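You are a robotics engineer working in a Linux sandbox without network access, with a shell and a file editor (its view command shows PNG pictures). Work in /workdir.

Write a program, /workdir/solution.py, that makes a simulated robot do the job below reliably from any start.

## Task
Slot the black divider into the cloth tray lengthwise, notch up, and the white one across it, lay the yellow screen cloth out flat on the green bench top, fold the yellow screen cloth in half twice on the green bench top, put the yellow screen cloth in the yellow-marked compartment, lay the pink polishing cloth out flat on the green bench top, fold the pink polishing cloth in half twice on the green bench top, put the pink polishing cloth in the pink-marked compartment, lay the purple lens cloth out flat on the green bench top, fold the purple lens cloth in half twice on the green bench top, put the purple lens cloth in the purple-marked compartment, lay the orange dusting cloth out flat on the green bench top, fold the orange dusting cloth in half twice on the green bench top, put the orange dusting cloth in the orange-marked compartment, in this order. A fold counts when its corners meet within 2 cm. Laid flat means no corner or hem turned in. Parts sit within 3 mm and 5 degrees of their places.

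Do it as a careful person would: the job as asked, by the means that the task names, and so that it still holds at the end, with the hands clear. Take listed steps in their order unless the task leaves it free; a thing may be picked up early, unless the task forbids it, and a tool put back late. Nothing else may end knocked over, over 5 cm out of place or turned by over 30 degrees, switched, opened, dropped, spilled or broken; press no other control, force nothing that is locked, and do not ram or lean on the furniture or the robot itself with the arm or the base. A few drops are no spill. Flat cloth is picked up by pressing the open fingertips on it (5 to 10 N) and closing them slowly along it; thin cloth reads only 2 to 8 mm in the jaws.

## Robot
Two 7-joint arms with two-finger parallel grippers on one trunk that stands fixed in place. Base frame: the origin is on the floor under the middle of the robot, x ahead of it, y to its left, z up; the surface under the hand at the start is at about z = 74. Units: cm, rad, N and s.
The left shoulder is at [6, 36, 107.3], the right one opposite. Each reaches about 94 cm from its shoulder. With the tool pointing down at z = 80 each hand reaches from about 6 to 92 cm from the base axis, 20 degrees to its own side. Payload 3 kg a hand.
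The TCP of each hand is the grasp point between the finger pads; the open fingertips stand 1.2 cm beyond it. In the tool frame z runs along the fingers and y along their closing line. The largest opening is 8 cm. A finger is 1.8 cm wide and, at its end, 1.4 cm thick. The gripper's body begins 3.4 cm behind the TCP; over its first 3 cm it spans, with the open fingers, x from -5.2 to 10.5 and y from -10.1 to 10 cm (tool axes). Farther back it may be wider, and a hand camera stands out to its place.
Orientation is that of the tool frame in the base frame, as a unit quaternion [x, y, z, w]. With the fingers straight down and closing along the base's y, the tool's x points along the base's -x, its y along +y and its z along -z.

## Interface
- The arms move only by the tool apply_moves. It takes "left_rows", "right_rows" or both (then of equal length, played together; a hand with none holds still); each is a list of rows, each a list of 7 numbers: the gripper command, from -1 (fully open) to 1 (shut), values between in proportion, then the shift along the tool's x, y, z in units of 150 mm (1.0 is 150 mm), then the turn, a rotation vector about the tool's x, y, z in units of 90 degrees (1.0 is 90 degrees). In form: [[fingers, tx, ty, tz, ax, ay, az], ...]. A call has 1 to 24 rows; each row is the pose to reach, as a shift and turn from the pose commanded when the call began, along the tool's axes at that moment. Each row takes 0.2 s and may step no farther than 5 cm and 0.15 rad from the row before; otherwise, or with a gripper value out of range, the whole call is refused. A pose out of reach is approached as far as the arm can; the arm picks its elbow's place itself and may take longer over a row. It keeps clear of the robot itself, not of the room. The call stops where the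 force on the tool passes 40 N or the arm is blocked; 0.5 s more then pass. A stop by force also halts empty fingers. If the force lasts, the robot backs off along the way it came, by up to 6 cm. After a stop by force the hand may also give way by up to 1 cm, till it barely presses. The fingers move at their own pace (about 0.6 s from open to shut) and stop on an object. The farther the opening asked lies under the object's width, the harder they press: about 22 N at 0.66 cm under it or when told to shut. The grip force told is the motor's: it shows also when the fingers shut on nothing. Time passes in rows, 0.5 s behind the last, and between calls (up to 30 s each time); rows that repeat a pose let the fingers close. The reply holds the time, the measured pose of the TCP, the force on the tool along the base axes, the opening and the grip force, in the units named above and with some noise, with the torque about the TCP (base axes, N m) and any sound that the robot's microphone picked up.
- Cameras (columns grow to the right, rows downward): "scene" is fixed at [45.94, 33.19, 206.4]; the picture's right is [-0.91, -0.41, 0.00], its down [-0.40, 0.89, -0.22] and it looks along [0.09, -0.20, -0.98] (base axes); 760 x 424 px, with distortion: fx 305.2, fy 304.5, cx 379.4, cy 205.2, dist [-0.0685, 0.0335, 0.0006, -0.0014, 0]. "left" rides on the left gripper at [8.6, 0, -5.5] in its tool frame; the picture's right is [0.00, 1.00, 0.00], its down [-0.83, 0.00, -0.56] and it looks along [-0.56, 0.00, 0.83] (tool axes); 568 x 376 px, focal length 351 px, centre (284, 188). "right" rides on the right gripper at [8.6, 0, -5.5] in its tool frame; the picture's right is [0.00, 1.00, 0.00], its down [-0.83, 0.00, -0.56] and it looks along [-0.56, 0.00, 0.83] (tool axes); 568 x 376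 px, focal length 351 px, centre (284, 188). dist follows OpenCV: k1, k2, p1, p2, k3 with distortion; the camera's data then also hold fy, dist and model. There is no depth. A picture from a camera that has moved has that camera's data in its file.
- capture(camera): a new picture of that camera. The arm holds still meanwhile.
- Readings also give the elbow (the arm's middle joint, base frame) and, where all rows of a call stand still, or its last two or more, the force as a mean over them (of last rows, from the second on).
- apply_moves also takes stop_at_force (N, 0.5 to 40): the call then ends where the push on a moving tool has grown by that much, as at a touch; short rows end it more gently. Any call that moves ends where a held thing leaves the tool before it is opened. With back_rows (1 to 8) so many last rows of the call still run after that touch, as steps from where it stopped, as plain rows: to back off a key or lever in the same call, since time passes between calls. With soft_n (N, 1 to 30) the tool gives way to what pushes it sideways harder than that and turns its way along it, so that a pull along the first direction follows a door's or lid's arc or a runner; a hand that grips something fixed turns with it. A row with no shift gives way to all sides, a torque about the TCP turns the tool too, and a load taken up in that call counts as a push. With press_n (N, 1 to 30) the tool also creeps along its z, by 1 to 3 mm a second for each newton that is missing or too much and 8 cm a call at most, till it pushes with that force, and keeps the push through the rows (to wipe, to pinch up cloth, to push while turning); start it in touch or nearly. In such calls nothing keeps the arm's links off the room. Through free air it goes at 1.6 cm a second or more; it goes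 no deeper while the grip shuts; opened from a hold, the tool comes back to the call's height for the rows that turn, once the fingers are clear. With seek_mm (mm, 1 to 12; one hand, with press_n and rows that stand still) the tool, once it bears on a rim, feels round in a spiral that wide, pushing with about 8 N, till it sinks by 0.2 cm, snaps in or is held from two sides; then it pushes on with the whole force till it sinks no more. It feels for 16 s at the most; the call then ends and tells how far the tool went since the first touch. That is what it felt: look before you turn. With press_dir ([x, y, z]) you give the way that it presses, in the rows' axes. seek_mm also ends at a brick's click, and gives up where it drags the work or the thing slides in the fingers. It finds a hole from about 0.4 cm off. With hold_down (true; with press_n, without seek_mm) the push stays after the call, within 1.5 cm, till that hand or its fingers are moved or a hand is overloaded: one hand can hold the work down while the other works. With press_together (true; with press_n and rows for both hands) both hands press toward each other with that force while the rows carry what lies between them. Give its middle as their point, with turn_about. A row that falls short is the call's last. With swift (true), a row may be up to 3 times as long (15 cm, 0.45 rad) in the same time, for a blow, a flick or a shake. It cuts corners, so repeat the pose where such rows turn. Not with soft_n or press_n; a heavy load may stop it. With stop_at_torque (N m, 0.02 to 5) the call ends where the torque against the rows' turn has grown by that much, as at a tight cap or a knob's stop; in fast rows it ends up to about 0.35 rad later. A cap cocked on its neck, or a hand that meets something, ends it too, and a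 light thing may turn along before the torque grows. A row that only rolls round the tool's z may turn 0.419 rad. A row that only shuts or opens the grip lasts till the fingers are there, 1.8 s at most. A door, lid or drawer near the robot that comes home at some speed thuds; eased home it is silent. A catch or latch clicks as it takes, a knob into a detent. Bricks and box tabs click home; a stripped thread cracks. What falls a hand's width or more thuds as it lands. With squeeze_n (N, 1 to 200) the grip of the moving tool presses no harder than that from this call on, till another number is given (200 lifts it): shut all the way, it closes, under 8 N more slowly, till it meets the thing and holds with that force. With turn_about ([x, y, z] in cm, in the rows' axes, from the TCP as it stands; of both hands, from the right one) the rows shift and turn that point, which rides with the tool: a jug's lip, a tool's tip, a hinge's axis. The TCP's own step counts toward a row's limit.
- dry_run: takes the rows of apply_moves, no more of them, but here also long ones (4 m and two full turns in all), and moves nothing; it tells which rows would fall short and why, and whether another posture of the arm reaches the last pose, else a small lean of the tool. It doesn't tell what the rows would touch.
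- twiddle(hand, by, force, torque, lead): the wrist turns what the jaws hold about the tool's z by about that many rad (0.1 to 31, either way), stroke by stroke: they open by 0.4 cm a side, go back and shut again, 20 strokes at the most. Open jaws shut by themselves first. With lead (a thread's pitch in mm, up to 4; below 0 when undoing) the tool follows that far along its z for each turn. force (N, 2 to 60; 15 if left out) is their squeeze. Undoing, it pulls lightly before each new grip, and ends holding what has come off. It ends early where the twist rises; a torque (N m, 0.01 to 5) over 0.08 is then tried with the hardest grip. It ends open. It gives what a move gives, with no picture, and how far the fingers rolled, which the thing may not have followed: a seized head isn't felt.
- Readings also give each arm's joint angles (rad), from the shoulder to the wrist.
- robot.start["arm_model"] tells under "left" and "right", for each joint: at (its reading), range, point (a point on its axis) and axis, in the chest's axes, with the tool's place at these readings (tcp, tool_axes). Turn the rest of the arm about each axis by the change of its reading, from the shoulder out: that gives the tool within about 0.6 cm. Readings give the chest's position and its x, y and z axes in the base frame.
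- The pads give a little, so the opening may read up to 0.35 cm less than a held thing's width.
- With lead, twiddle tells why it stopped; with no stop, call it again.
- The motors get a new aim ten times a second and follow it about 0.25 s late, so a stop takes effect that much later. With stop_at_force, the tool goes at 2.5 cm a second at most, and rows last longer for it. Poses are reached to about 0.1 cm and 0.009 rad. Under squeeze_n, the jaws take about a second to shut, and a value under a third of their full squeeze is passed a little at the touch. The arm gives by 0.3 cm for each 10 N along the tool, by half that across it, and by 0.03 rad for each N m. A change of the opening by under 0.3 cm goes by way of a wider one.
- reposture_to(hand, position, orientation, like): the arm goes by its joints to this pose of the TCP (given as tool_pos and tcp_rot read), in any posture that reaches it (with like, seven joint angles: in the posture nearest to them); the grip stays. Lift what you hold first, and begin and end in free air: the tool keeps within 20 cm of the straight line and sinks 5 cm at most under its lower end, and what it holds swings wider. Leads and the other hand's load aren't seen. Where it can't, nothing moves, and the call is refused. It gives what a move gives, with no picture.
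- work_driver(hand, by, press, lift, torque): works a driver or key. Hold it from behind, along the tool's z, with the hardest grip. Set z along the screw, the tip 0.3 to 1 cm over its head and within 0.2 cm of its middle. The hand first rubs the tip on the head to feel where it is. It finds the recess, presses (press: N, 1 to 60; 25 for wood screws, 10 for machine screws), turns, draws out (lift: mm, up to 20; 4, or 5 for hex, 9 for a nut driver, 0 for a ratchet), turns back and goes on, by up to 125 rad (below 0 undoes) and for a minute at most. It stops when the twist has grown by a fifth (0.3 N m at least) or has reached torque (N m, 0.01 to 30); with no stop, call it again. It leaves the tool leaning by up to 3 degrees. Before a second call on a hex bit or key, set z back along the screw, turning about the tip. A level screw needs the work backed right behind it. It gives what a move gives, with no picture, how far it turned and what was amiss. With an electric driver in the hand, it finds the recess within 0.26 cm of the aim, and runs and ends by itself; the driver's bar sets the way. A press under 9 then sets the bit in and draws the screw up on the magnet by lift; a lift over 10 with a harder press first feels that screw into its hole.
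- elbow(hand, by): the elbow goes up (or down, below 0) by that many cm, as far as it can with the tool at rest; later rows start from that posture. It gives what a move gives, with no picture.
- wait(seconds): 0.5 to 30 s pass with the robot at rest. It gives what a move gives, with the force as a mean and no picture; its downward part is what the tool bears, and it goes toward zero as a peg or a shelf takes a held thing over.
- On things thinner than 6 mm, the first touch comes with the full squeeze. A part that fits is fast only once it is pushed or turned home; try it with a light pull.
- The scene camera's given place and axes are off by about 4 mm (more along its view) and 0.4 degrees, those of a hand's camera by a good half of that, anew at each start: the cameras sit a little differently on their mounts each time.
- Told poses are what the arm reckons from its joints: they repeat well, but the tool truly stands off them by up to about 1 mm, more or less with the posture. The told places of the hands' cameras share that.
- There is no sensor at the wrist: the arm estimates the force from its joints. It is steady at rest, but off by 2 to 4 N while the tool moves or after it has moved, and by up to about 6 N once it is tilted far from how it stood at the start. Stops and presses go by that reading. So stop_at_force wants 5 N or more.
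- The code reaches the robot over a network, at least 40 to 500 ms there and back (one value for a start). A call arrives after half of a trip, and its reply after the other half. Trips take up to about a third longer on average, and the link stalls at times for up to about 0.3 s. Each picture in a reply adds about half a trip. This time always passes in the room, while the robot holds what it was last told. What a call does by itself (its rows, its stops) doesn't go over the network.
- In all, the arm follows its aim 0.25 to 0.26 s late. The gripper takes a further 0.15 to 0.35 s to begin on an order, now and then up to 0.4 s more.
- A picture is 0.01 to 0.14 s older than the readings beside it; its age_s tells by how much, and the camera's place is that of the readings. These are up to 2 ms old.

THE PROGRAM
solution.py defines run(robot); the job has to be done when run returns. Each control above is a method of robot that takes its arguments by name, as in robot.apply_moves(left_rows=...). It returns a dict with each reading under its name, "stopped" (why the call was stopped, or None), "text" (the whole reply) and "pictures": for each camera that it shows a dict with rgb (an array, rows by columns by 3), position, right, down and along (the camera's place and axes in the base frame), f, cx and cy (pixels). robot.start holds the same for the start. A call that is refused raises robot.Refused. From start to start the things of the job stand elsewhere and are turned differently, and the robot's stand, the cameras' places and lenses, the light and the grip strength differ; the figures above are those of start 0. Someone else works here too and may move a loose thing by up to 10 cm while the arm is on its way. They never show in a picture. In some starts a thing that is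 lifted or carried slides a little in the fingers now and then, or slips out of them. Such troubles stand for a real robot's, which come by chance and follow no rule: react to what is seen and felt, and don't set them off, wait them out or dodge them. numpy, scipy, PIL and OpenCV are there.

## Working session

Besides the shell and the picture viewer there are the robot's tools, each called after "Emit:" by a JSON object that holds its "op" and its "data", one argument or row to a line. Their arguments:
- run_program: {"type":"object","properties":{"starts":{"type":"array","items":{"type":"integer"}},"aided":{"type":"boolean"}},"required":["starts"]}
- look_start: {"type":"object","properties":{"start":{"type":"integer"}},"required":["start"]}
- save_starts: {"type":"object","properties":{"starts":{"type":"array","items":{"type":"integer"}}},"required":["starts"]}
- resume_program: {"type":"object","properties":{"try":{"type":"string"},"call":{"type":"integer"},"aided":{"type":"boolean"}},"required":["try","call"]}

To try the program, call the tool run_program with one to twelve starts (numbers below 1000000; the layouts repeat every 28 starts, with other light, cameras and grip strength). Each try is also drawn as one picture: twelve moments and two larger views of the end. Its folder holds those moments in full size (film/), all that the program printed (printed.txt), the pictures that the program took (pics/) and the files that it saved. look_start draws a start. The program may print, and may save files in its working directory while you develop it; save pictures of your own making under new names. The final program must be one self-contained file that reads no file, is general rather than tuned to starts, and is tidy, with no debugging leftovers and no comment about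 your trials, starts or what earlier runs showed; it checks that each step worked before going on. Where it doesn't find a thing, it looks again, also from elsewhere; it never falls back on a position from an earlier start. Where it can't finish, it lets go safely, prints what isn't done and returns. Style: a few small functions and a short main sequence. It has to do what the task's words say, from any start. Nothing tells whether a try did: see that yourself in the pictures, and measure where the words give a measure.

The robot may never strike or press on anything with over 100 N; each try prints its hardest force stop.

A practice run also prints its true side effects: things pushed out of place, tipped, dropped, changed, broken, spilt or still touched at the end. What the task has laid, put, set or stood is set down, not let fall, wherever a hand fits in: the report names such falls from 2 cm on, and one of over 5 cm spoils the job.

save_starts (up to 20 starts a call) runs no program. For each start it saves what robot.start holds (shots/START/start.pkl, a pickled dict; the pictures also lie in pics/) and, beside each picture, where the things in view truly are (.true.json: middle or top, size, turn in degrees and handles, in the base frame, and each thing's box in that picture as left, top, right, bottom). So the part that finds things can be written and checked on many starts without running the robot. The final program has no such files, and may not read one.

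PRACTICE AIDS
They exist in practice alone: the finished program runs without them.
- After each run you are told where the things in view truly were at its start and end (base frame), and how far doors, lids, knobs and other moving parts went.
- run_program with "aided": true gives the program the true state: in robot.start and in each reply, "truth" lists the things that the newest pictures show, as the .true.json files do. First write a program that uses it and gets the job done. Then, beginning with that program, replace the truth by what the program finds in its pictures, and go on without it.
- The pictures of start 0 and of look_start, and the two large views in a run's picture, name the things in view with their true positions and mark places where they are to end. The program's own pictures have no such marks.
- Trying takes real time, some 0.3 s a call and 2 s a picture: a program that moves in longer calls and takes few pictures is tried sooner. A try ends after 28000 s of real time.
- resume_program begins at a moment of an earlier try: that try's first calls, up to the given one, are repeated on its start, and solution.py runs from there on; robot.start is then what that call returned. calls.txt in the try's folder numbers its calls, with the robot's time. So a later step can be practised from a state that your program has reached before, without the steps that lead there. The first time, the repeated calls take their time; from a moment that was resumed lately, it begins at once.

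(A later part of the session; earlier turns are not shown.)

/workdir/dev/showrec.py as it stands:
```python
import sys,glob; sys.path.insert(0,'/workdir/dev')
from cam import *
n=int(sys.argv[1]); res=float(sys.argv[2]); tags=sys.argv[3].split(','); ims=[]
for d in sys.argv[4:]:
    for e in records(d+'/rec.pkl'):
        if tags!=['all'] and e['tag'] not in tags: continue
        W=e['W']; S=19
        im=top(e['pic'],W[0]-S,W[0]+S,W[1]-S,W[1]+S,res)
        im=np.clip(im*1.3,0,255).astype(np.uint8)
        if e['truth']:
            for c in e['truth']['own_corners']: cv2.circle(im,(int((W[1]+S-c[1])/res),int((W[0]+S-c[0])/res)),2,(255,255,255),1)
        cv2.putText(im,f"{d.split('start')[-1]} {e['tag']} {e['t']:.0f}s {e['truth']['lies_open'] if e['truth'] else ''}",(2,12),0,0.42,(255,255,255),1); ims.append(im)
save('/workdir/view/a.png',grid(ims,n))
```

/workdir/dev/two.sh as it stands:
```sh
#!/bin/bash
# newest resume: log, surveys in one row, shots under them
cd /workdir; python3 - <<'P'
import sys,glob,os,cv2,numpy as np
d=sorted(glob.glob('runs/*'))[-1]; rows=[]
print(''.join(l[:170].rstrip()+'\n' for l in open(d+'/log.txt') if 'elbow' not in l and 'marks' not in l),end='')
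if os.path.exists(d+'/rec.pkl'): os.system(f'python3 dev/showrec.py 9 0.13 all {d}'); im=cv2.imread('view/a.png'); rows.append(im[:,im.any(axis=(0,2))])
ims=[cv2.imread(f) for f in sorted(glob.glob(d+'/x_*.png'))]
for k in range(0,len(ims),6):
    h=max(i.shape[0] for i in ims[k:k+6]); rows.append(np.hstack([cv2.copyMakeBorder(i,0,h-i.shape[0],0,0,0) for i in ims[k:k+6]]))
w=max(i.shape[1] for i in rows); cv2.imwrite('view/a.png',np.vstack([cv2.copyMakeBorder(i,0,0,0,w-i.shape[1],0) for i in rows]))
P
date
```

Emit:
{"op": "resume_program", "data": {
  "try": "081_start32",
  "call": 128,
  "aided": true
}}

```text
start 32: the program ran to its end; ended at 524 s after 100 calls; force stops 1, the hardest at 40 N; side effects: none; picture: runs/084_start32/film.png
truly, at the start (base frame, cm): black divider middle [68.6, 5.7, 76.5], turned -80.0 degrees; white divider middle [73.8, 6.6, 76.5], turned -80.0 degrees; yellow screen cloth middle [35.2, 27.4, 75.7], its own corners [[38.9, 26.5, 74.1], [34.3, 35.1, 74.1], [31.3, 21.8, 74.6], [36.6, 16.1, 74.2]], 22% lying open; green bench top top [63.0, 2.5, 74.0], turned 90.0 degrees; yellow-marked compartment top [36.3, -22.8, 74.4], turned -90.0 degrees; pink polishing cloth middle [37.8, 51.6, 75.8], its own corners [[39.9, 44.9, 74.1], [32.3, 53.0, 74.1], [33.4, 63.5, 74.1], [42.4, 48.2, 74.2]], 38% lying open; pink-marked compartment top [53.7, -22.8, 74.4], turned -90.0 degrees; purple lens cloth middle [59.2, 52.7, 75.5], its own corners [[61.9, 57.5, 74.1], [56.0, 63.1, 74.1], [49.4, 58.6, 75.8], [58.7, 49.1, 74.1]], 38% lying open; purple-marked compartment top [36.3, -39.2, 74.4], turned -90.0 degrees; orange dusting cloth middle [64.5, 19.1, 77.4], its own corners [[62.5, 12.9, 74.9], [57.1, 19.4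, 74.1], [61.9, 18.4, 78.7], [74.6, 16.9, 77.0]], 23% lying open; orange-marked compartment top [53.7, -39.2, 74.4], turned -90.0 degrees; divider stand middle [71.2, 6.1, 75.0], turned -80.0 degrees; cloth tray middle [45.0, -31.0, 76.0], turned -90.0 degrees
truly, at the end (base frame, cm): black divider middle [68.6, 5.7, 76.5], turned -80.0 degrees; white divider middle [73.8, 6.6, 76.5], turned -80.0 degrees; yellow screen cloth middle [47.0, 5.4, 74.3], its own corners [[57.8, -7.8, 74.5], [34.7, -5.6, 74.1], [35.1, 18.6, 74.3], [60.3, 16.5, 74.7]], 96% lying open; green bench top top [63.0, 2.5, 74.0], turned 90.0 degrees; yellow-marked compartment top [36.3, -22.8, 74.4], turned -90.0 degrees; pink polishing cloth middle [37.8, 51.6, 75.8], its own corners [[39.9, 44.9, 74.1], [32.3, 53.0, 74.1], [33.4, 63.5, 74.1], [42.4, 48.2, 74.2]], 38% lying open; pink-marked compartment top [53.7, -22.8, 74.4], turned -90.0 degrees; purple lens cloth middle [59.2, 52.7, 75.5], its own corners [[61.9, 57.5, 74.1], [56.0, 63.1, 74.1], [49.4, 58.6, 75.8], [58.7, 49.1, 74.1]], 38% lying open; orange dusting cloth middle [84.3, 33.4, 76.1], its own corners [[79.6, 31.6, 74.1], [77.7, 32.6, 74.1], [78.4, 37.2, 74.2], [85.6, 31.7, 74.1]], 25% lying open; orange-marked compartment top [53.7, -39.2, 74.4], turned -90.0 degrees; cloth tray middle [45.0, -31.0, 76.0], turned -90.0 degrees; divider stand middle [71.2, 6.1, 75.0], turned -80.0 degrees
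```

```bash
cd /workdir && bash dev/two.sh
```

```text
base [[0.0, 0.3], [1.8, 0.9]] 73.89
hard [[0.0, 0.4], [0.0, 0.4]] 73.9 stopped in row 7 (right hand): the force on the to
long [[0.0, 0.3], [4.8, 1.1]] 73.89
hover [[0.0, 0.2], [3.2, 1.3]] 73.9
fast [[0.0, 0.4], [2.0, 1.1]] 73.91
square [[0.0, 0.3], [1.7, 0.6]] 73.97
tip [[0.0, 0.2], [2.1, 1.2]] 73.95
leanf [[0.0, 0.3], [1.4, 1.1]] 74.14
leanb [[0.0, 0.3], [1.5, 1.1]] 74.12
pin [[0.0, 0.3], [1.7, 2.4]] 73.98
turn45 [[0.0, 0.3], [2.2, 1.4]] 73.91
tiphard [[0.0, 0.3], [2.9, 2.0]] 73.96
 survey yellow  t 524.2 area 590 (0.96, 75.2) [23.2 24.2 24.4 25.3 33.8 34.8]
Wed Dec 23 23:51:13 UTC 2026
```

```bash
cd /workdir && wc -l src/*.py && cat src/4_cloth.py
```

```text
  206 src/1_core.py
  158 src/2_vision.py
  192 src/3_tray.py
  533 src/4_cloth.py
   47 src/5_main.py
   72 src/9_dbg.py
 1208 total
# ----------------------------------------------------------- handling cloth

CLOTH_SIDE = 25.0
FOLDED_SIDE = 12.8
CLOTH_THICKNESS = 0.15
FINGER_THICKNESS = 1.4
SOFT_GRIP = 0.03
LEFTWARD = np.array([0.0, 1.0])
STRIP_ANGLE = -18


def facing(hand):
    """The yaw at which a hand faces the other one."""
    return -90 * SIDE[hand]


def pair(left, right, lean=3, gap=None, splay=0):
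    """Waypoints at which two hands touch the bench; they face each other, but for a splay to the rear."""
    yaw = wrap(heading(right - left) + 135) - 135
    return {"left": pose(left, TOUCH_Z, yaw - splay, lean, 0, gap),
            "right": pose(right, TOUCH_Z, yaw + 180 + splay, lean, 0, gap)}


def abreast(middle, span, ahead=0, **stance):
    """Waypoints of two hands side by side, with their line square to a direction."""
    return pair(middle + span / 2 * towards(ahead + 90), middle - span / 2 * towards(ahead + 90), **stance)


def carry(rig, spots, onward, steps, **options):
    """Move hands in steps from their spots, each step as run, rise and, if need be, opening and outward roll."""
    def waypoint(hand, run, rise, gap=None, roll=0):
        return pose(spots[hand][:2] + run * onward, spots[hand][2] + rise, *spots[hand][3:5], -SIDE[hand] * roll, gap)

    rig.move({hand: [waypoint(hand, *step) for step in steps] for hand in spots}, **options)


def pinch(rig, spots, height=0.6, press=0.17):
    """Feel down from a height till the open fingertips touch, press a little deeper and close them slowly.

    If a hand is rolled, its higher finger stays on the cloth while the other one scrapes along the bench.
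    """
    def closing(spot, gap):
        roll = np.clip(np.radians(spot[5]) * (spot[6] + FINGER_THICKNESS) / (gap + FINGER_THICKNESS), -0.12, 0.12)
        slide = np.sign(roll) * (spot[6] - gap) / 2 - 1.2 * roll
        return pose(spot[:2] + slide * towards(spot[3] + 90), spot[2] + height - abs(roll) * gap / 2, *spot[3:5], np.degrees(roll), gap)

    above = {hand: closing(spot, spot[6]) for hand, spot in spots.items()}
    rig.move({hand: [spot + [*(-back * towards(spot[3])), rise, 0, 0, 0, 0] for back, rise in ((4, 12), (0, 4), (0, 1), (0, 0))]
              for hand, spot in above.items()})
    for hand in spots:
        rig.move({hand: [pose(z=TOUCH_Z - 0.4)]}, pace=0.08, stop_at_force=5)
        if TUNE("shots", 0): shot(rig, hand, "pre")  #dbg
    sunk = {hand: spot[2] - rig.place(hand)[2] + press for hand, spot in above.items()}
    touch = [float(rig.place(h)[2]) for h in spots]  #dbg
    for ease in (0, 0.07, 0.14, 0.22):
        opening = max(rig.width(hand) for hand in spots)
        gaps = np.linspace(opening, SOFT_GRIP, int(opening / 0.37) + 2)
        with suppress(Mishap):
            rig.move({hand: [np.append(closing(spot, late)[:6] - [0, 0, sunk[hand] - ease, 0, 0, 0], gap)
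                             for late, gap in zip([opening, *gaps], [*gaps, SOFT_GRIP])] for hand, spot in spots.items()}, hold=1)
            break
    log("   pinch", rig.state["t"], ease, touch, [(rig.state[h + "_force"][2], rig.width(h)) for h in spots])  #dbg


def corner_spot(hand, tip, inward, layers, bite, lean=0):
    """The waypoint with one finger on a corner of some layers and the other on the bench beyond its tip."""
    yaw = facing(hand) + wrap(heading(inward) + 90 - facing(hand), 180)
    roll = np.degrees(layers * CLOTH_THICKNESS / (bite + 1 + FINGER_THICKNESS)) * towards(yaw + 90) @ inward
    return pose(tip + (bite - 1) / 2 * inward, TOUCH_Z + layers * CLOTH_THICKNESS, yaw, lean, roll, bite + 1)


def scooping(hand, edge, inward, run, z, roll=0.7, gap=6.5, turn=0):
    """The waypoint that has the tip of a hand's lower pad some way in from a far edge, at height z."""
    offset, lift = turned([gap / 2, TOUCH_Z - BENCH_Z], roll)
    turn, roll = -SIDE[hand] * turn, -SIDE[hand] * roll
    return pose(edge + run * inward + offset * turned(inward, turn), z + lift, heading(-inward) + facing(hand) + turn, 0, roll, gap)


def scoop(rig, hems, inward):
    """Turn up all layers of a hem like a page with one finger, and close the other on them."""
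    rig.move({hand: [scooping(hand, hem, inward, -1.2, BENCH_Z + rise, turn=25) for rise in (8, 3, 1, 0.5)]
              for hand, hem in hems.items()})
    floor = {}
    for hand, hem in hems.items():
        rig.move({hand: [pose(z=TOUCH_Z - 0.3)]}, pace=0.08, stop_at_force=5)
        floor[hand] = rig.place(hand)[2] - scooping(hand, hem, inward, 0, 0.05)[2]
    steps = ((-1.2, -0.08, 0.7, 6.5, 25), (0.5, -0.08, 0.7, 6.5, 25), (1.4, 0.25, 0.7, 6.5, 25), (2.2, 1, 10, 6.5, 25),
             (3, 1.5, 24, 4.5, 15), (5.4, 2.5, 26, SOFT_GRIP, 10))
    rig.move({hand: [scooping(hand, hem, inward, run, floor[hand] + rise, *rest) for run, rise, *rest in steps]
              for hand, hem in hems.items()}, pace=0.35, hold=2)
    log("   scoop", rig.state["t"], {h: (round(float(floor[h]), 2), rig.width(h)) for h in hems})  #dbg


def take_crease(rig, middle, inward):
    """Wedge a finger of the right hand under a crease, close the other finger on it and lift it."""
    def way(*steps):
        return {"right": [scooping("right", middle, inward, run, BENCH_Z + rise, *rest) for run, rise, *rest in steps]}

    rig.move(way(*((-1.5, rise, 18, 7) for rise in (8, 3, 1.5, 0.8))))
    rig.move(way((-1.2, 0.6, 18, 7), (0.6, 0.6, 18, 7), (1.1, 1.3, 24, 7), (2, 2.4, 26, 4.5), (4, 3.8, 26, SOFT_GRIP)),
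             pace=0.35, hold=2)
    rig.move(way((5, 8, 15, SOFT_GRIP), (6, 17.5, 0, SOFT_GRIP)), pace=1.5)
    check_grip(rig, "right")


def take_corners(rig, tips, inward):
    """Scoop up corners of a far hem, each with the hand of its side; tells whether all are held."""
    for deeper in (0, 1):
        hems = {hand: tip + 1.5 * turned(inward, 90 * SIDE[hand]) + deeper * inward
                for hand, tip in tips.items() if not rig.holds(hand)}
        if hems:
            scoop(rig, hems, inward)
    grips(rig, tips)  #dbg
    return all(rig.holds(hand) for hand in tips)


def slide(rig, hand, start, shift, yaw):
    """Press the shut fingertips on the top layer of a cloth and draw it along."""
    rig.move({hand: [pose(start, TOUCH_Z + 4, yaw, 0, 0, 0.2), pose(z=TOUCH_Z + 1.1)]}, pace=3, hold=1)
    rig.move({hand: [pose(z=TOUCH_Z - 0.3)]}, pace=0.08, stop_at_force=5)
    z = rig.place(hand)[2] - 0.08
    rig.move({hand: [pose(z=z), pose(start + shift), pose(), pose(z=z + 1)]}, pace=0.5)
    rig.move({hand: [pose(z=z + 5)]})


def check_grip(rig, *hands):
    grips(rig, hands)  #dbg
    if not all(rig.holds(hand) for hand in hands):
        raise Mishap("the cloth is not in the fingers")


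def depth_in(outline, xy):
    """How far a point lies inside an outline; negative outside."""
    return cv2.pointPolygonTest(outline, (float(xy[0]), float(xy[1])), True)


def find_cloth(rig, site, colour):
    """Outline of a cloth, wherever on the bench it lies."""
    for hand, near in (("left", (11, 66)), ("left", (19, 60)), ("left", (0, 40)), ("right", (0, 5)), ("right", (25, 15))):
        if hand == "left":
            rig.move({hand: [view_pose(np.append(site.tray + near, BENCH_Z), 54, -10, -25)], "right": [resting("right")]})
            rig.raise_elbows()
        if colour in site.note_cloths(rig.look(hand) if hand == "left" else look_at(rig, hand, site.tray + near)):
            return site.cloths[colour]
    raise Mishap(f"the {colour} cloth was not found")


def pick_up(rig, site, colour):
    """Lift a cloth, however it lies, by a spot clear of other things; returns the hand that holds it."""
    outline, others = site.cloths[colour], [site.cloths[other] for other in site.cloths if other != colour]

    def drawback(hand, xy):
        crowding = sum(max(0, 6 + depth_in(other, xy)) for other in others) + 3 * max(0, 7 - site.room_at(xy))
        strain = max(0, abs(reach(hand, xy) - 54) - 22) + 2 * (hand == "right")
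        return norm(xy - site.work) + 5 * (2 * max(0, 3.5 - depth_in(outline, xy)) + crowding + strain)

    grid = middle_of(outline) + np.mgrid[-14:14:0.7, -14:14:0.7].reshape(2, -1).T
    hand, spot = min(((hand, xy) for xy in grid if depth_in(outline, xy) > 0 for hand in SIDE),
                     key=lambda choice: drawback(*choice))
    pinch(rig, {hand: pose(spot, TOUCH_Z, 0, 0, 0, 5.5)}, height=1.4)
    rig.move({hand: [pose(z=BENCH_Z + 10), pose(spot + 4 * unit(site.work - spot), BENCH_Z + 33)]}, pace=3.5)
    check_grip(rig, hand)
    return hand


def put_down(rig, hand, place):
    """Lower a hanging cloth into a heap on the bench."""
    rig.move({hand: [pose(place), pose(z=BENCH_Z + 5)]}, pace=4)
    rig.move({hand: [pose(gap=8), pose(), pose(), pose(z=BENCH_Z + 14), pose(place - [8, 0], BENCH_Z + 28)]})


# ------------------------------------------------- opening a cloth in the air

HANG_AXIS = np.array([50.0, 0.0])
HANG_Z = BENCH_Z + 51
VIEW_DISTANCE = 34
VIEW_TURNS = (-68, -23, 22, 67)


def approach_yaw(hand):
    return -102 * SIDE[hand]


def hanging_mask(picture, colour):
    """The hanging cloth, without things of its colour on the bench behind it."""
    mask = tint_mask(picture, colour, against_grey=True)
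    pixels = np.argwhere(mask)
    mask[tuple(pixels[unit(rays(picture, pixels[:, ::-1]))[:, 2] < -0.11].T)] = 0
    blobs = sorted(contours(mask), key=cv2.contourArea)
    if not blobs or cv2.contourArea(blobs[-1]) < 1500:
        raise Mishap("no cloth hangs from the hand")
    return cv2.drawContours(np.zeros_like(mask), blobs[-1:], 0, 1, -1)


def beside(picture, mask, points):
    """How far points show outside a mask: once with height counting much, once hardly."""
    pixels = project(picture, points).T[::-1]
    return np.array([map_coordinates(distance_transform_edt(mask == 0, sampling=(weight, 1)), pixels, order=0, cval=999)
                     for weight in (4, 0.15)]) * VIEW_DISTANCE / picture["f"]


def hanging_shape(rig, holder, colour):
    """Turn the cloth before the other hand's camera and carve its lower part out of space.

    Returns points measured from the grip, and the margin that the cloth's sway added to them.
    """
    viewer, grip = OTHER[holder], np.append(HANG_AXIS, HANG_Z)

    def misses(points, turn, level):
        view = view_pose(grip + [0, 0, level + 8], VIEW_DISTANCE, approach_yaw(viewer), 70)
        rig.move({holder: [pose(HANG_AXIS, HANG_Z, facing(holder) + turn, 0, 0)], viewer: [view]}, smooth=True, hold=1)
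        picture = rig.look(viewer)
        keep_view(rig, holder, picture, turn)  #dbg
        return beside(picture, hanging_mask(picture, colour), grip + turned(points, turn))

    plane = turned(np.mgrid[0:1, -15:15:0.3, -37:-3:0.3].reshape(3, -1).T, approach_yaw(viewer) - VIEW_TURNS[0])
    low = np.min(plane[:, 2] + 3 * misses(plane, VIEW_TURNS[0], -31)[0])
    space = np.mgrid[-13:13:0.3, -13:13:0.3, low - 7:low + 11:0.3].reshape(3, -1).T
    strict, loose = np.sort([misses(space, turn, low) for turn in VIEW_TURNS], axis=0).swapaxes(0, 1)
    miss = np.maximum(strict[-2], loose[-1])  # a tip seen edge-on may be missing from one view
    margin = miss[np.argmin(space[:, 2] + 3 * miss)] + 0.3
    if margin > 3:
        raise Mishap("the hanging cloth cannot be made out")
    return space[miss < margin], margin


def corner_hold(shape):
    """The lowest corner of a hanging shape and the side from which it is easiest to reach."""
    tip = shape[shape[:, 2].argmin()]
    tip = shape[(norm(shape - tip) < 1.8) & (shape[:, 2] < tip[2] + 1.3)].mean(axis=0)
    spot = np.append(tip[:2], shape[:, 2].min() + 1.4)
    around = (shape - spot)[shape[:, 2] < spot[2] + 6, :2]
    return spot, {side: np.max(around @ towards(side)) for side in range(0, 360, 10)}


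def hem_holds(shape, margin):
    """The two places where the hems rise from the lowest corner, each with the side it faces."""
    level = shape[:, 2].min() + 5
    cut = shape[np.abs(shape[:, 2] - level) < 0.2, :2]
    across = np.linalg.svd(cut - cut.mean(axis=0), full_matrices=False)[2][0]
    holds = []
    for out in (across, -across):
        extent = cut @ out
        end = cut[extent > extent.max() - 2].mean(axis=0)
        holds.append((np.append(end + (extent.max() - margin - 1.2 - end @ out) * out, level), heading(out)))
    return holds


def turn_for(holder, side):
    """How far the holder must turn to show a side of the cloth to the other hand."""
    return wrap(approach_yaw(OTHER[holder]) + 180 - side)


def take_hanging(rig, holder, spot, side):
    """Close the free hand, held level, on a spot of the hanging cloth."""
    taker, turn = OTHER[holder], turn_for(holder, side)
    xy, z = HANG_AXIS + turned(spot[:2], turn), HANG_Z + spot[2]
    yaw = approach_yaw(taker)
    back = pose(xy - 10 * towards(yaw), z - 1, yaw, 85, 0, 6)
    rig.move({holder: [pose(yaw=facing(holder) + turn)], taker: [back]}, smooth=True, hold=6)
    aim_error(rig, taker, np.append(xy, z), turn)  #dbg
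    rig.move({taker: [pose(xy - 4 * towards(yaw)), pose(xy, z), pose(), pose(gap=3), pose(gap=0)]}, pace=2, hold=3)
    grips(rig, [taker])  #dbg
    if not rig.holds(taker):
        rig.move({taker: [pose(gap=8), back]})
    return rig.holds(taker)


def level_hands(rig, holder, span, z, pitch):
    """Swing the two grips side by side."""
    taker = OTHER[holder]
    start = {hand: rig.measured(hand) for hand in SIDE}
    middle, apart = (rig.place(holder) + rig.place(taker)) / 2, rig.place(holder) - rig.place(taker)
    ways = {holder: [], taker: []}
    for share in (0.25, 0.5, 0.75, 1):
        half = unit(unit(apart) * (1 - share) + [0, SIDE[holder] * share, 0]) * (norm(apart) * (1 - share) + span * share) / 2
        for hand, sign in ((holder, 1), (taker, -1)):
            place = middle * (1 - share) + np.append(HANG_AXIS, z) * share + sign * half
            yaw = np.interp(share, [0, 0.6], [start[hand][3], facing(hand)])
            ways[hand].append(pose(place, place[2], yaw, start[hand][4] * (1 - share) + pitch * share, 0))
    rig.move(ways, pace=4.2)


def hand_over(rig, holder):
    taker = OTHER[holder]
    level_hands(rig, holder, min(norm(rig.place(holder) - rig.place(taker)) - 0.5, 13), HANG_Z - 9, 45)
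    check_grip(rig, taker)
    away = HANG_AXIS + [0, 24 * SIDE[holder]]
    rig.move({holder: [pose(gap=8), pose(), pose(), pose(away), pose(z=HANG_Z - 20, yaw=approach_yaw(holder), pitch=60)],
              taker: [pose(), pose(), pose(), pose(z=HANG_Z - 4), pose(HANG_AXIS, HANG_Z, facing(taker) - 30, 0)]})


def swing_round(rig, spots, onward, run, rise):
    """Bring the hands to a step from their spots, keeping the cloth between them stretched."""
    start = {hand: rig.measured(hand) for hand in SIDE}
    spans = [norm(both["left"][:2] - both["right"][:2]) for both in (start, spots)]
    ways = {hand: [] for hand in SIDE}
    for share in np.linspace(0, 1, 5)[1:]:
        now = {hand: start[hand] + share * (spot + [*(run * onward), rise, 0, 0, 0, 0] - start[hand])
               for hand, spot in spots.items()}
        middle = (now["left"][:2] + now["right"][:2]) / 2
        for hand, spot in now.items():
            ways[hand].append(pose(middle + np.interp(share, [0, 1], spans) / 2 * unit(spot[:2] - middle), *spot[2:6]))
    rig.move(ways, smooth=True, hold=3)
    check_grip(rig, *SIDE)


def lay_down(rig, place, span, ahead):
    """Draw a cloth that hangs between the hands backward onto the bench, and let go of it at a place."""
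    spots, onward = abreast(place, span, ahead), -towards(ahead)
    run = place[0] - 63
    swing_round(rig, spots, onward, run, 28)
    corners(rig, "hanging"); log("   F", rig.state["left_force"], rig.state["right_force"])  #dbg
    carry(rig, spots, onward, [(run, 24.5), (run + 4, 21), (-4, 2.8), (0, 0.6)], pace=2.5)
    carry(rig, spots, onward, [(gap / 2 - 0.5, 0.6, gap) for gap in (1, 2, 3, 4, 4, 4)] + [(2, 2, 4, 4), (2, 6, 4, 10)], pace=1.2)


def open_in_air(rig, site, colour):
    """Regrip till the cloth hangs by a corner, take a far hem too and lay it down with one fold left in it."""
    if pick_up(rig, site, colour) == "right":
        put_down(rig, "right", site.work + 6 * LEFTWARD)
        return
    rig.move({"left": [pose(), pose(HANG_AXIS, HANG_Z, facing("left") - 40)],
              "right": [pose((55, -42), 104, 100, 0), pose((55, -30), 104, approach_yaw("right"), 55)]})
    holder = "left"
    for _ in range(7):
        rig.raise_elbows()
        shape, margin = hanging_shape(rig, holder, colour)
        log("  hang", holder, "t", rig.state["t"], "low", shape[:, 2].min().round(1), "margin", margin)  #dbg
        if shape[:, 2].min() > -1.15 * CLOTH_SIDE:
            spot, bulk = corner_hold(shape)
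            side = min(bulk, key=lambda side: max(bulk[side], 2.5) + (turn_for(holder, side) / 75) ** 2)
            if take_hanging(rig, holder, spot, side):
                hand_over(rig, holder)
                holder = OTHER[holder]
        elif take_hanging(rig, holder, *min(hem_holds(shape, margin), key=lambda hold: abs(turn_for(holder, hold[1])))):
            span = norm(rig.place("left") - rig.place("right")) + 0.5
            level_hands(rig, holder, span, HANG_Z - 17, 15)
            return lay_down(rig, site.work + [-4.5, 2], span, 18 * SIDE[holder])
    raise Mishap("the cloth would not open")


# --------------------------------------------------- flattening and folding

def survey(rig, site, colour, place):
    """Outline of the cloth in the work area, seen from above a place."""
    rig.move({"left": [pose(z=BENCH_Z + 14, gap=8), view_pose(np.append(place, BENCH_Z), 45, -90, -28)],
              "right": [pose(rig.place("right")[:2] - 8 * LEFTWARD, BENCH_Z + 14, gap=8),
                        pose(site.work - [5, 34], BENCH_Z + 22, 45, 0, 0)]})
    rig.raise_elbows()
    picture = rig.look("left")
    outline = site.note_cloths(picture).get(colour)
    keep_survey(rig, picture, outline, site.work)  #dbg
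    if outline is None:
        raise Mishap(f"the {colour} cloth is not in the work area")
    return outline


def misshape(outline, width, length):
    """How far, at worst, an outline is from a full rectangle of a size."""
    box = see_rectangle(outline)
    sides = norm(box - np.roll(box, -1, axis=0))
    blunt = max(-depth_in(outline, corner) for corner in box)
    ragged = max(abs(depth_in(np.float32(box), xy)) for xy in outline)
    log("  shape", sides, "blunt %.2f ragged %.2f" % (blunt, ragged))  #dbg
    return max(blunt, ragged, *np.abs(np.sort(sides) - [width, width, length, length]))


def far_hem(site, outline):
    """Left and right corner of a straight, square hem on the far side of an outline, or None."""
    found = []
    tips = see_corners(outline)
    for right, ahead, back in tips:
        for left, on, behind in tips:
            along = heading(left - right)
            bends = np.array([heading(ahead), heading(-behind), heading(back) - 90, heading(on) - 90]) - along
            awkward = max(0, abs(wrap(along - 95)) - 40) + 20 * max(0, reach("left", left) - 78, reach("right", right) - 78)
            awkward += 40 * (min(site.room_at(left + 2.4 * towards(along - 135)), site.room_at(right + 2.4 * towards(along - 45))) < 3.3)
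            found.append((abs(norm(left - right) - CLOTH_SIDE + 0.5) + np.abs(wrap(bends)).sum() / 12 + awkward / 4, left, right))
    flaw, left, right = min(found, key=lambda hem: hem[0], default=(np.inf,) * 3)
    log("  hem flaw", np.round(flaw, 1), left, right)  #dbg
    return (left, right) if flaw < 9 else None


def lay_by_hem(rig, site, left, right):
    """Lift a cloth by both corners of its far hem, pull that hem taut and draw the cloth out flat."""
    middle, ahead = (left + right) / 2, heading(right - left) + 90
    inward = -towards(ahead)
    if not take_corners(rig, {"left": left, "right": right}, inward):
        spots = abreast(middle, norm(right - left) - 3, ahead)
        return carry(rig, spots, inward, [(3, 2), (1, 0.8), (0, 0.8, 3), (0, 0.8), (0, 0.8), (0, 5)], pace=1.2)
    span = norm(rig.place("left") - rig.place("right"))
    carry(rig, abreast(middle, span, ahead), inward, [(7, 7), (9, CLOTH_SIDE + 3)], pace=3)
    carry(rig, abreast(middle, CLOTH_SIDE + 1, ahead), inward, [(9, CLOTH_SIDE + 3)], pace=0.1, stop_at_force=5)
    log("   taut", span, norm(rig.place("left") - rig.place("right")), rig.state["left_force"], rig.state["right_force"], (rig.state["stopped"] or "")[:60])  #dbg
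    lay_down(rig, site.work - [CLOTH_SIDE / 2, 0], norm(rig.place("left") - rig.place("right")) - 0.3, 0)


def lay_flat(rig, site, colour):
    """Spread a cloth out in the work area; returns its outline."""
    outline = find_cloth(rig, site, colour)
    for attempt in range(9):
        area, hem = cv2.contourArea(outline) / CLOTH_SIDE ** 2, far_hem(site, outline)
        if area > 0.93 and misshape(outline, CLOTH_SIDE, CLOTH_SIDE) < 1.1:
            return outline
        if hem and area > 0.4 and attempt % 4 < 3:
            lay_by_hem(rig, site, *hem)
        else:
            open_in_air(rig, site, colour)
        outline = survey(rig, site, colour, site.work)
    raise Mishap("the cloth does not lie flat")


def fold_first(rig, site, colour, outline):
    """Lift the flat cloth by the middles of two hems and draw it down doubled; returns its new outline."""
    near_left, near_right, far_right, far_left = see_rectangle(outline)
    left, right = (near_left + far_left) / 2, (near_right + far_right) / 2
    spots = pair(left + 1.75 * unit(right - left), right + 1.75 * unit(left - right), gap=7.7)
    onward = towards(STRIP_ANGLE + 90)
    pinch(rig, spots)
    carry(rig, spots, onward, [(0, 3)], pace=1.5)
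    check_grip(rig, *SIDE)
    carry(rig, spots, onward, [(0, 14)], pace=2)
    ends = abreast(site.work + 3 * onward, CLOTH_SIDE - 3.1, STRIP_ANGLE + 90)
    swing_round(rig, ends, onward, -15, 14)
    carry(rig, ends, onward, [(-15, 11), (-13, 8.5), (-9, 6.8), (-5.5, 4.5), (-2, 2.2), (0, 1)], pace=2)
    carry(rig, ends, onward, [(0, 1, 2), (0, 1, 4), (0, 1), (0, 1), (1.5, 2.5), (3, 5)])
    NOW["tag"] = "f1"  #dbg
    outline = survey(rig, site, colour, site.work)
    if misshape(outline, FOLDED_SIDE, CLOTH_SIDE) > 1.1:
        raise Mishap("the first fold is uneven")
    return outline


def corner_of(box, index):
    """A corner of a box and the direction that halves its angle."""
    return box[index], unit(unit(box[index - 1] - box[index]) + unit(box[index - 3] - box[index]))


def turn_over(rig, box):
    """Lift the far end of a doubled cloth by both corners and lay it onto the near end."""
    along, across = unit(box[2] + box[3] - box[0] - box[1]), unit(box[3] - box[2])
    rig.move({"left": [pose(box[3] + 12 * LEFTWARD, BENCH_Z + 20, pitch=0)]})
    if not take_corners(rig, {"right": box[2]}, -along):
        raise Mishap("the corner would not come up")
    grips(rig, ["right"]); rel(rig, "scooped", box[2], along); shot(rig, "right", "scoop")  #dbg
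    rig.move({"right": [pose(box[2] - 2 * along + 0.3 * across, TOUCH_Z + 2.2, heading(across), 24, 0)]}, pace=1)
    pinch(rig, {"left": corner_spot("left", box[3] - 0.7 * across, turned(-along, 10), 1.6, 2.6, lean=5)}, 0.7, 0.12)
    check_grip(rig, *SIDE)
    start = np.array([rig.place(hand)[:2] for hand in SIDE])
    end = box[:2] + turned(np.array([[3.1, -1.1], [1.2, 0.4]]), heading(along))
    arc = [(pair(*(start + share * (end - start)), lean=22, splay=10 * share - 5), rise)
           for share, rise in ((0, 2), (0.1, 5), (0.3, 7.5), (0.55, 8), (0.8, 5.5), (0.95, 2.3), (1, 1.1))]
    rig.move({hand: [spots[hand] + [0, 0, rise, 0, 0, 0, 0] for spots, rise in arc] for hand in SIDE}, pace=2)
    grips(rig, SIDE); rel(rig, "land", box[1], along); shot(rig, "right", "land"); shot(rig, "left", "land")  #dbg
    carry(rig, arc[-1][0], -along, [(gap / 2 - 0.5, 1.1, gap) for gap in range(1, 6)] + [(2.5, 1.1), (6, 1.1), (6, 6)], pace=1.2)


def top_corner(rig, colour, near, inward):
    """The outermost corner of a folded cloth and the corner of its top layer, seen from close by."""
    rig.move({"right": [view_pose(np.append(near + 4 * inward, BENCH_Z + 1.5), 20, heading(inward), 10), pose(gap=8)]}, hold=1)
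    picture = rig.look("right")
    whole, top = see_cloth(picture, colour), see_top_layer(picture, colour, BENCH_Z + 0.8)
    keep_close(rig, picture, near, inward)  #dbg
    if whole is None or top is None or cv2.contourArea(top) < 0.55 * FOLDED_SIDE ** 2:
        raise Mishap("the top layer is turned back")
    return whole[np.argmin(whole @ inward)], top[np.argmin(top @ inward)] - 0.3 * inward


def match_corners(rig, colour, near, inward):
    """Draw the top layer of a twice folded cloth along till its corner lies on the others."""
    for _ in range(3):
        near, top = top_corner(rig, colour, near, inward)
        rel(rig, f"top {turned(top - near, 45 - heading(inward))}", near, turned(inward, -45))  #dbg
        shift = near + 0.3 * inward - top
        if norm(shift) < 0.9:
            return
        slide(rig, "right", top + 2.4 * inward, shift, heading(inward))
    raise Mishap("the corners do not meet")


def fold_second(rig, site, colour, outline):
    """Fold the doubled cloth end onto end; returns its new outline."""
    box = see_rectangle(outline, STRIP_ANGLE)
    turn_over(rig, box)
    rig.move({"left": [pose(box[0] + [4, 16], BENCH_Z + 22, pitch=0)]})
    match_corners(rig, colour, *corner_of(box, 1))
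    NOW["tag"] = "f2"  #dbg
    outline = survey(rig, site, colour, (box[0] + box[1] + box.mean(axis=0)) / 3)
    if misshape(outline, FOLDED_SIDE, FOLDED_SIDE) > TUNE("f2", 1.5):
        raise Mishap("the second fold is uneven")
    return outline


def stow(rig, site, colour, outline):
    """Lift the folded cloth by the middle of its last crease and draw it down into its compartment."""
    rel(rig, "before", middle_of(outline), towards(STRIP_ANGLE))  #dbg
    site.marks = find_marks(rig, "right", site.marks)
    place = site.marks[TUNE("to", colour)]
    box = see_rectangle(outline, STRIP_ANGLE)
    inward = turned(unit(box[3] - box[2]), 90)
    take_crease(rig, (box[2] + box[3]) / 2, inward)
    rel(rig, "up", box[1], -inward); film(rig, rig.place("right") - [0, 0, 6], -85, 40)  #dbg
    yaw = wrap(tray_pose(site.marks)[1], 90)
    onward = towards(yaw - 90)
    end = {"right": pose(place + 5.2 * onward, TOUCH_Z + 0.4, yaw, 0, 0)}
    carry(rig, end, onward, [(-16, 17)], smooth=True, hold=3)
    film(rig, np.append(place, 79), -125, 30)  #dbg
    carry(rig, end, onward, [(-16, 14.8), (-13, 14.3), (-10.5, 12), (-7.5, 8.5), (-3.5, 4), (0, 1)], pace=2)
    film(rig); rel(rig, "drape", place, onward)  #dbg
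    carry(rig, end, onward, [(0, 1, 2), (0, 1, 3), (0, 1), (0, 1), (0.5, 2.5), (1, 5)])
    film(rig); TUNE("film", 0) and rig.move({"left": [resting("left")]})  #dbg
    rig.move({"right": [view_pose(np.append(place, TRAY_FLOOR_Z), 38, 60, -30), pose(gap=8)]})
    picture = rig.look("right")
    outline = see_cloth(picture, colour, TRAY_FLOOR_Z + 0.8)
    NOW["tag"] = "in"; keep_survey(rig, picture, outline, place); rel(rig, "stowed", place, onward)  #dbg
    if outline is None or norm(middle_of(outline) - place) > 2.5 or misshape(outline, FOLDED_SIDE, FOLDED_SIDE) > 1.5:
        raise Mishap("the cloth does not lie folded in its compartment")


def set_down(rig, site):
    """Lower whatever cloth the hands hold onto the work area, open them and lift them clear."""
    keeper = max(SIDE, key=lambda hand: rig.holds(hand) * rig.place(hand)[2])
    if rig.holds(keeper) and rig.place(keeper)[2] > BENCH_Z + 5:
        free = OTHER[keeper]
        away = rig.place(free)[:2] - 10 * towards(rig.aim[free][3])
        rig.move({free: [pose(gap=8), pose(), pose(), pose(away, max(rig.place(free)[2], BENCH_Z + 22)), resting(free)]})
        rig.move({keeper: [pose(z=max(rig.place(keeper)[2] - 15, BENCH_Z + 18), pitch=0, roll=0)]})
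        put_down(rig, keeper, site.work + 6 * LEFTWARD)
    rig.move({hand: [pose(gap=4), pose(), pose(), pose(z=max(rig.place(hand)[2], BENCH_Z + 16)),
                     pose(rig.place(hand)[:2] + 10 * SIDE[hand] * LEFTWARD), resting(hand)] for hand in SIDE})
```

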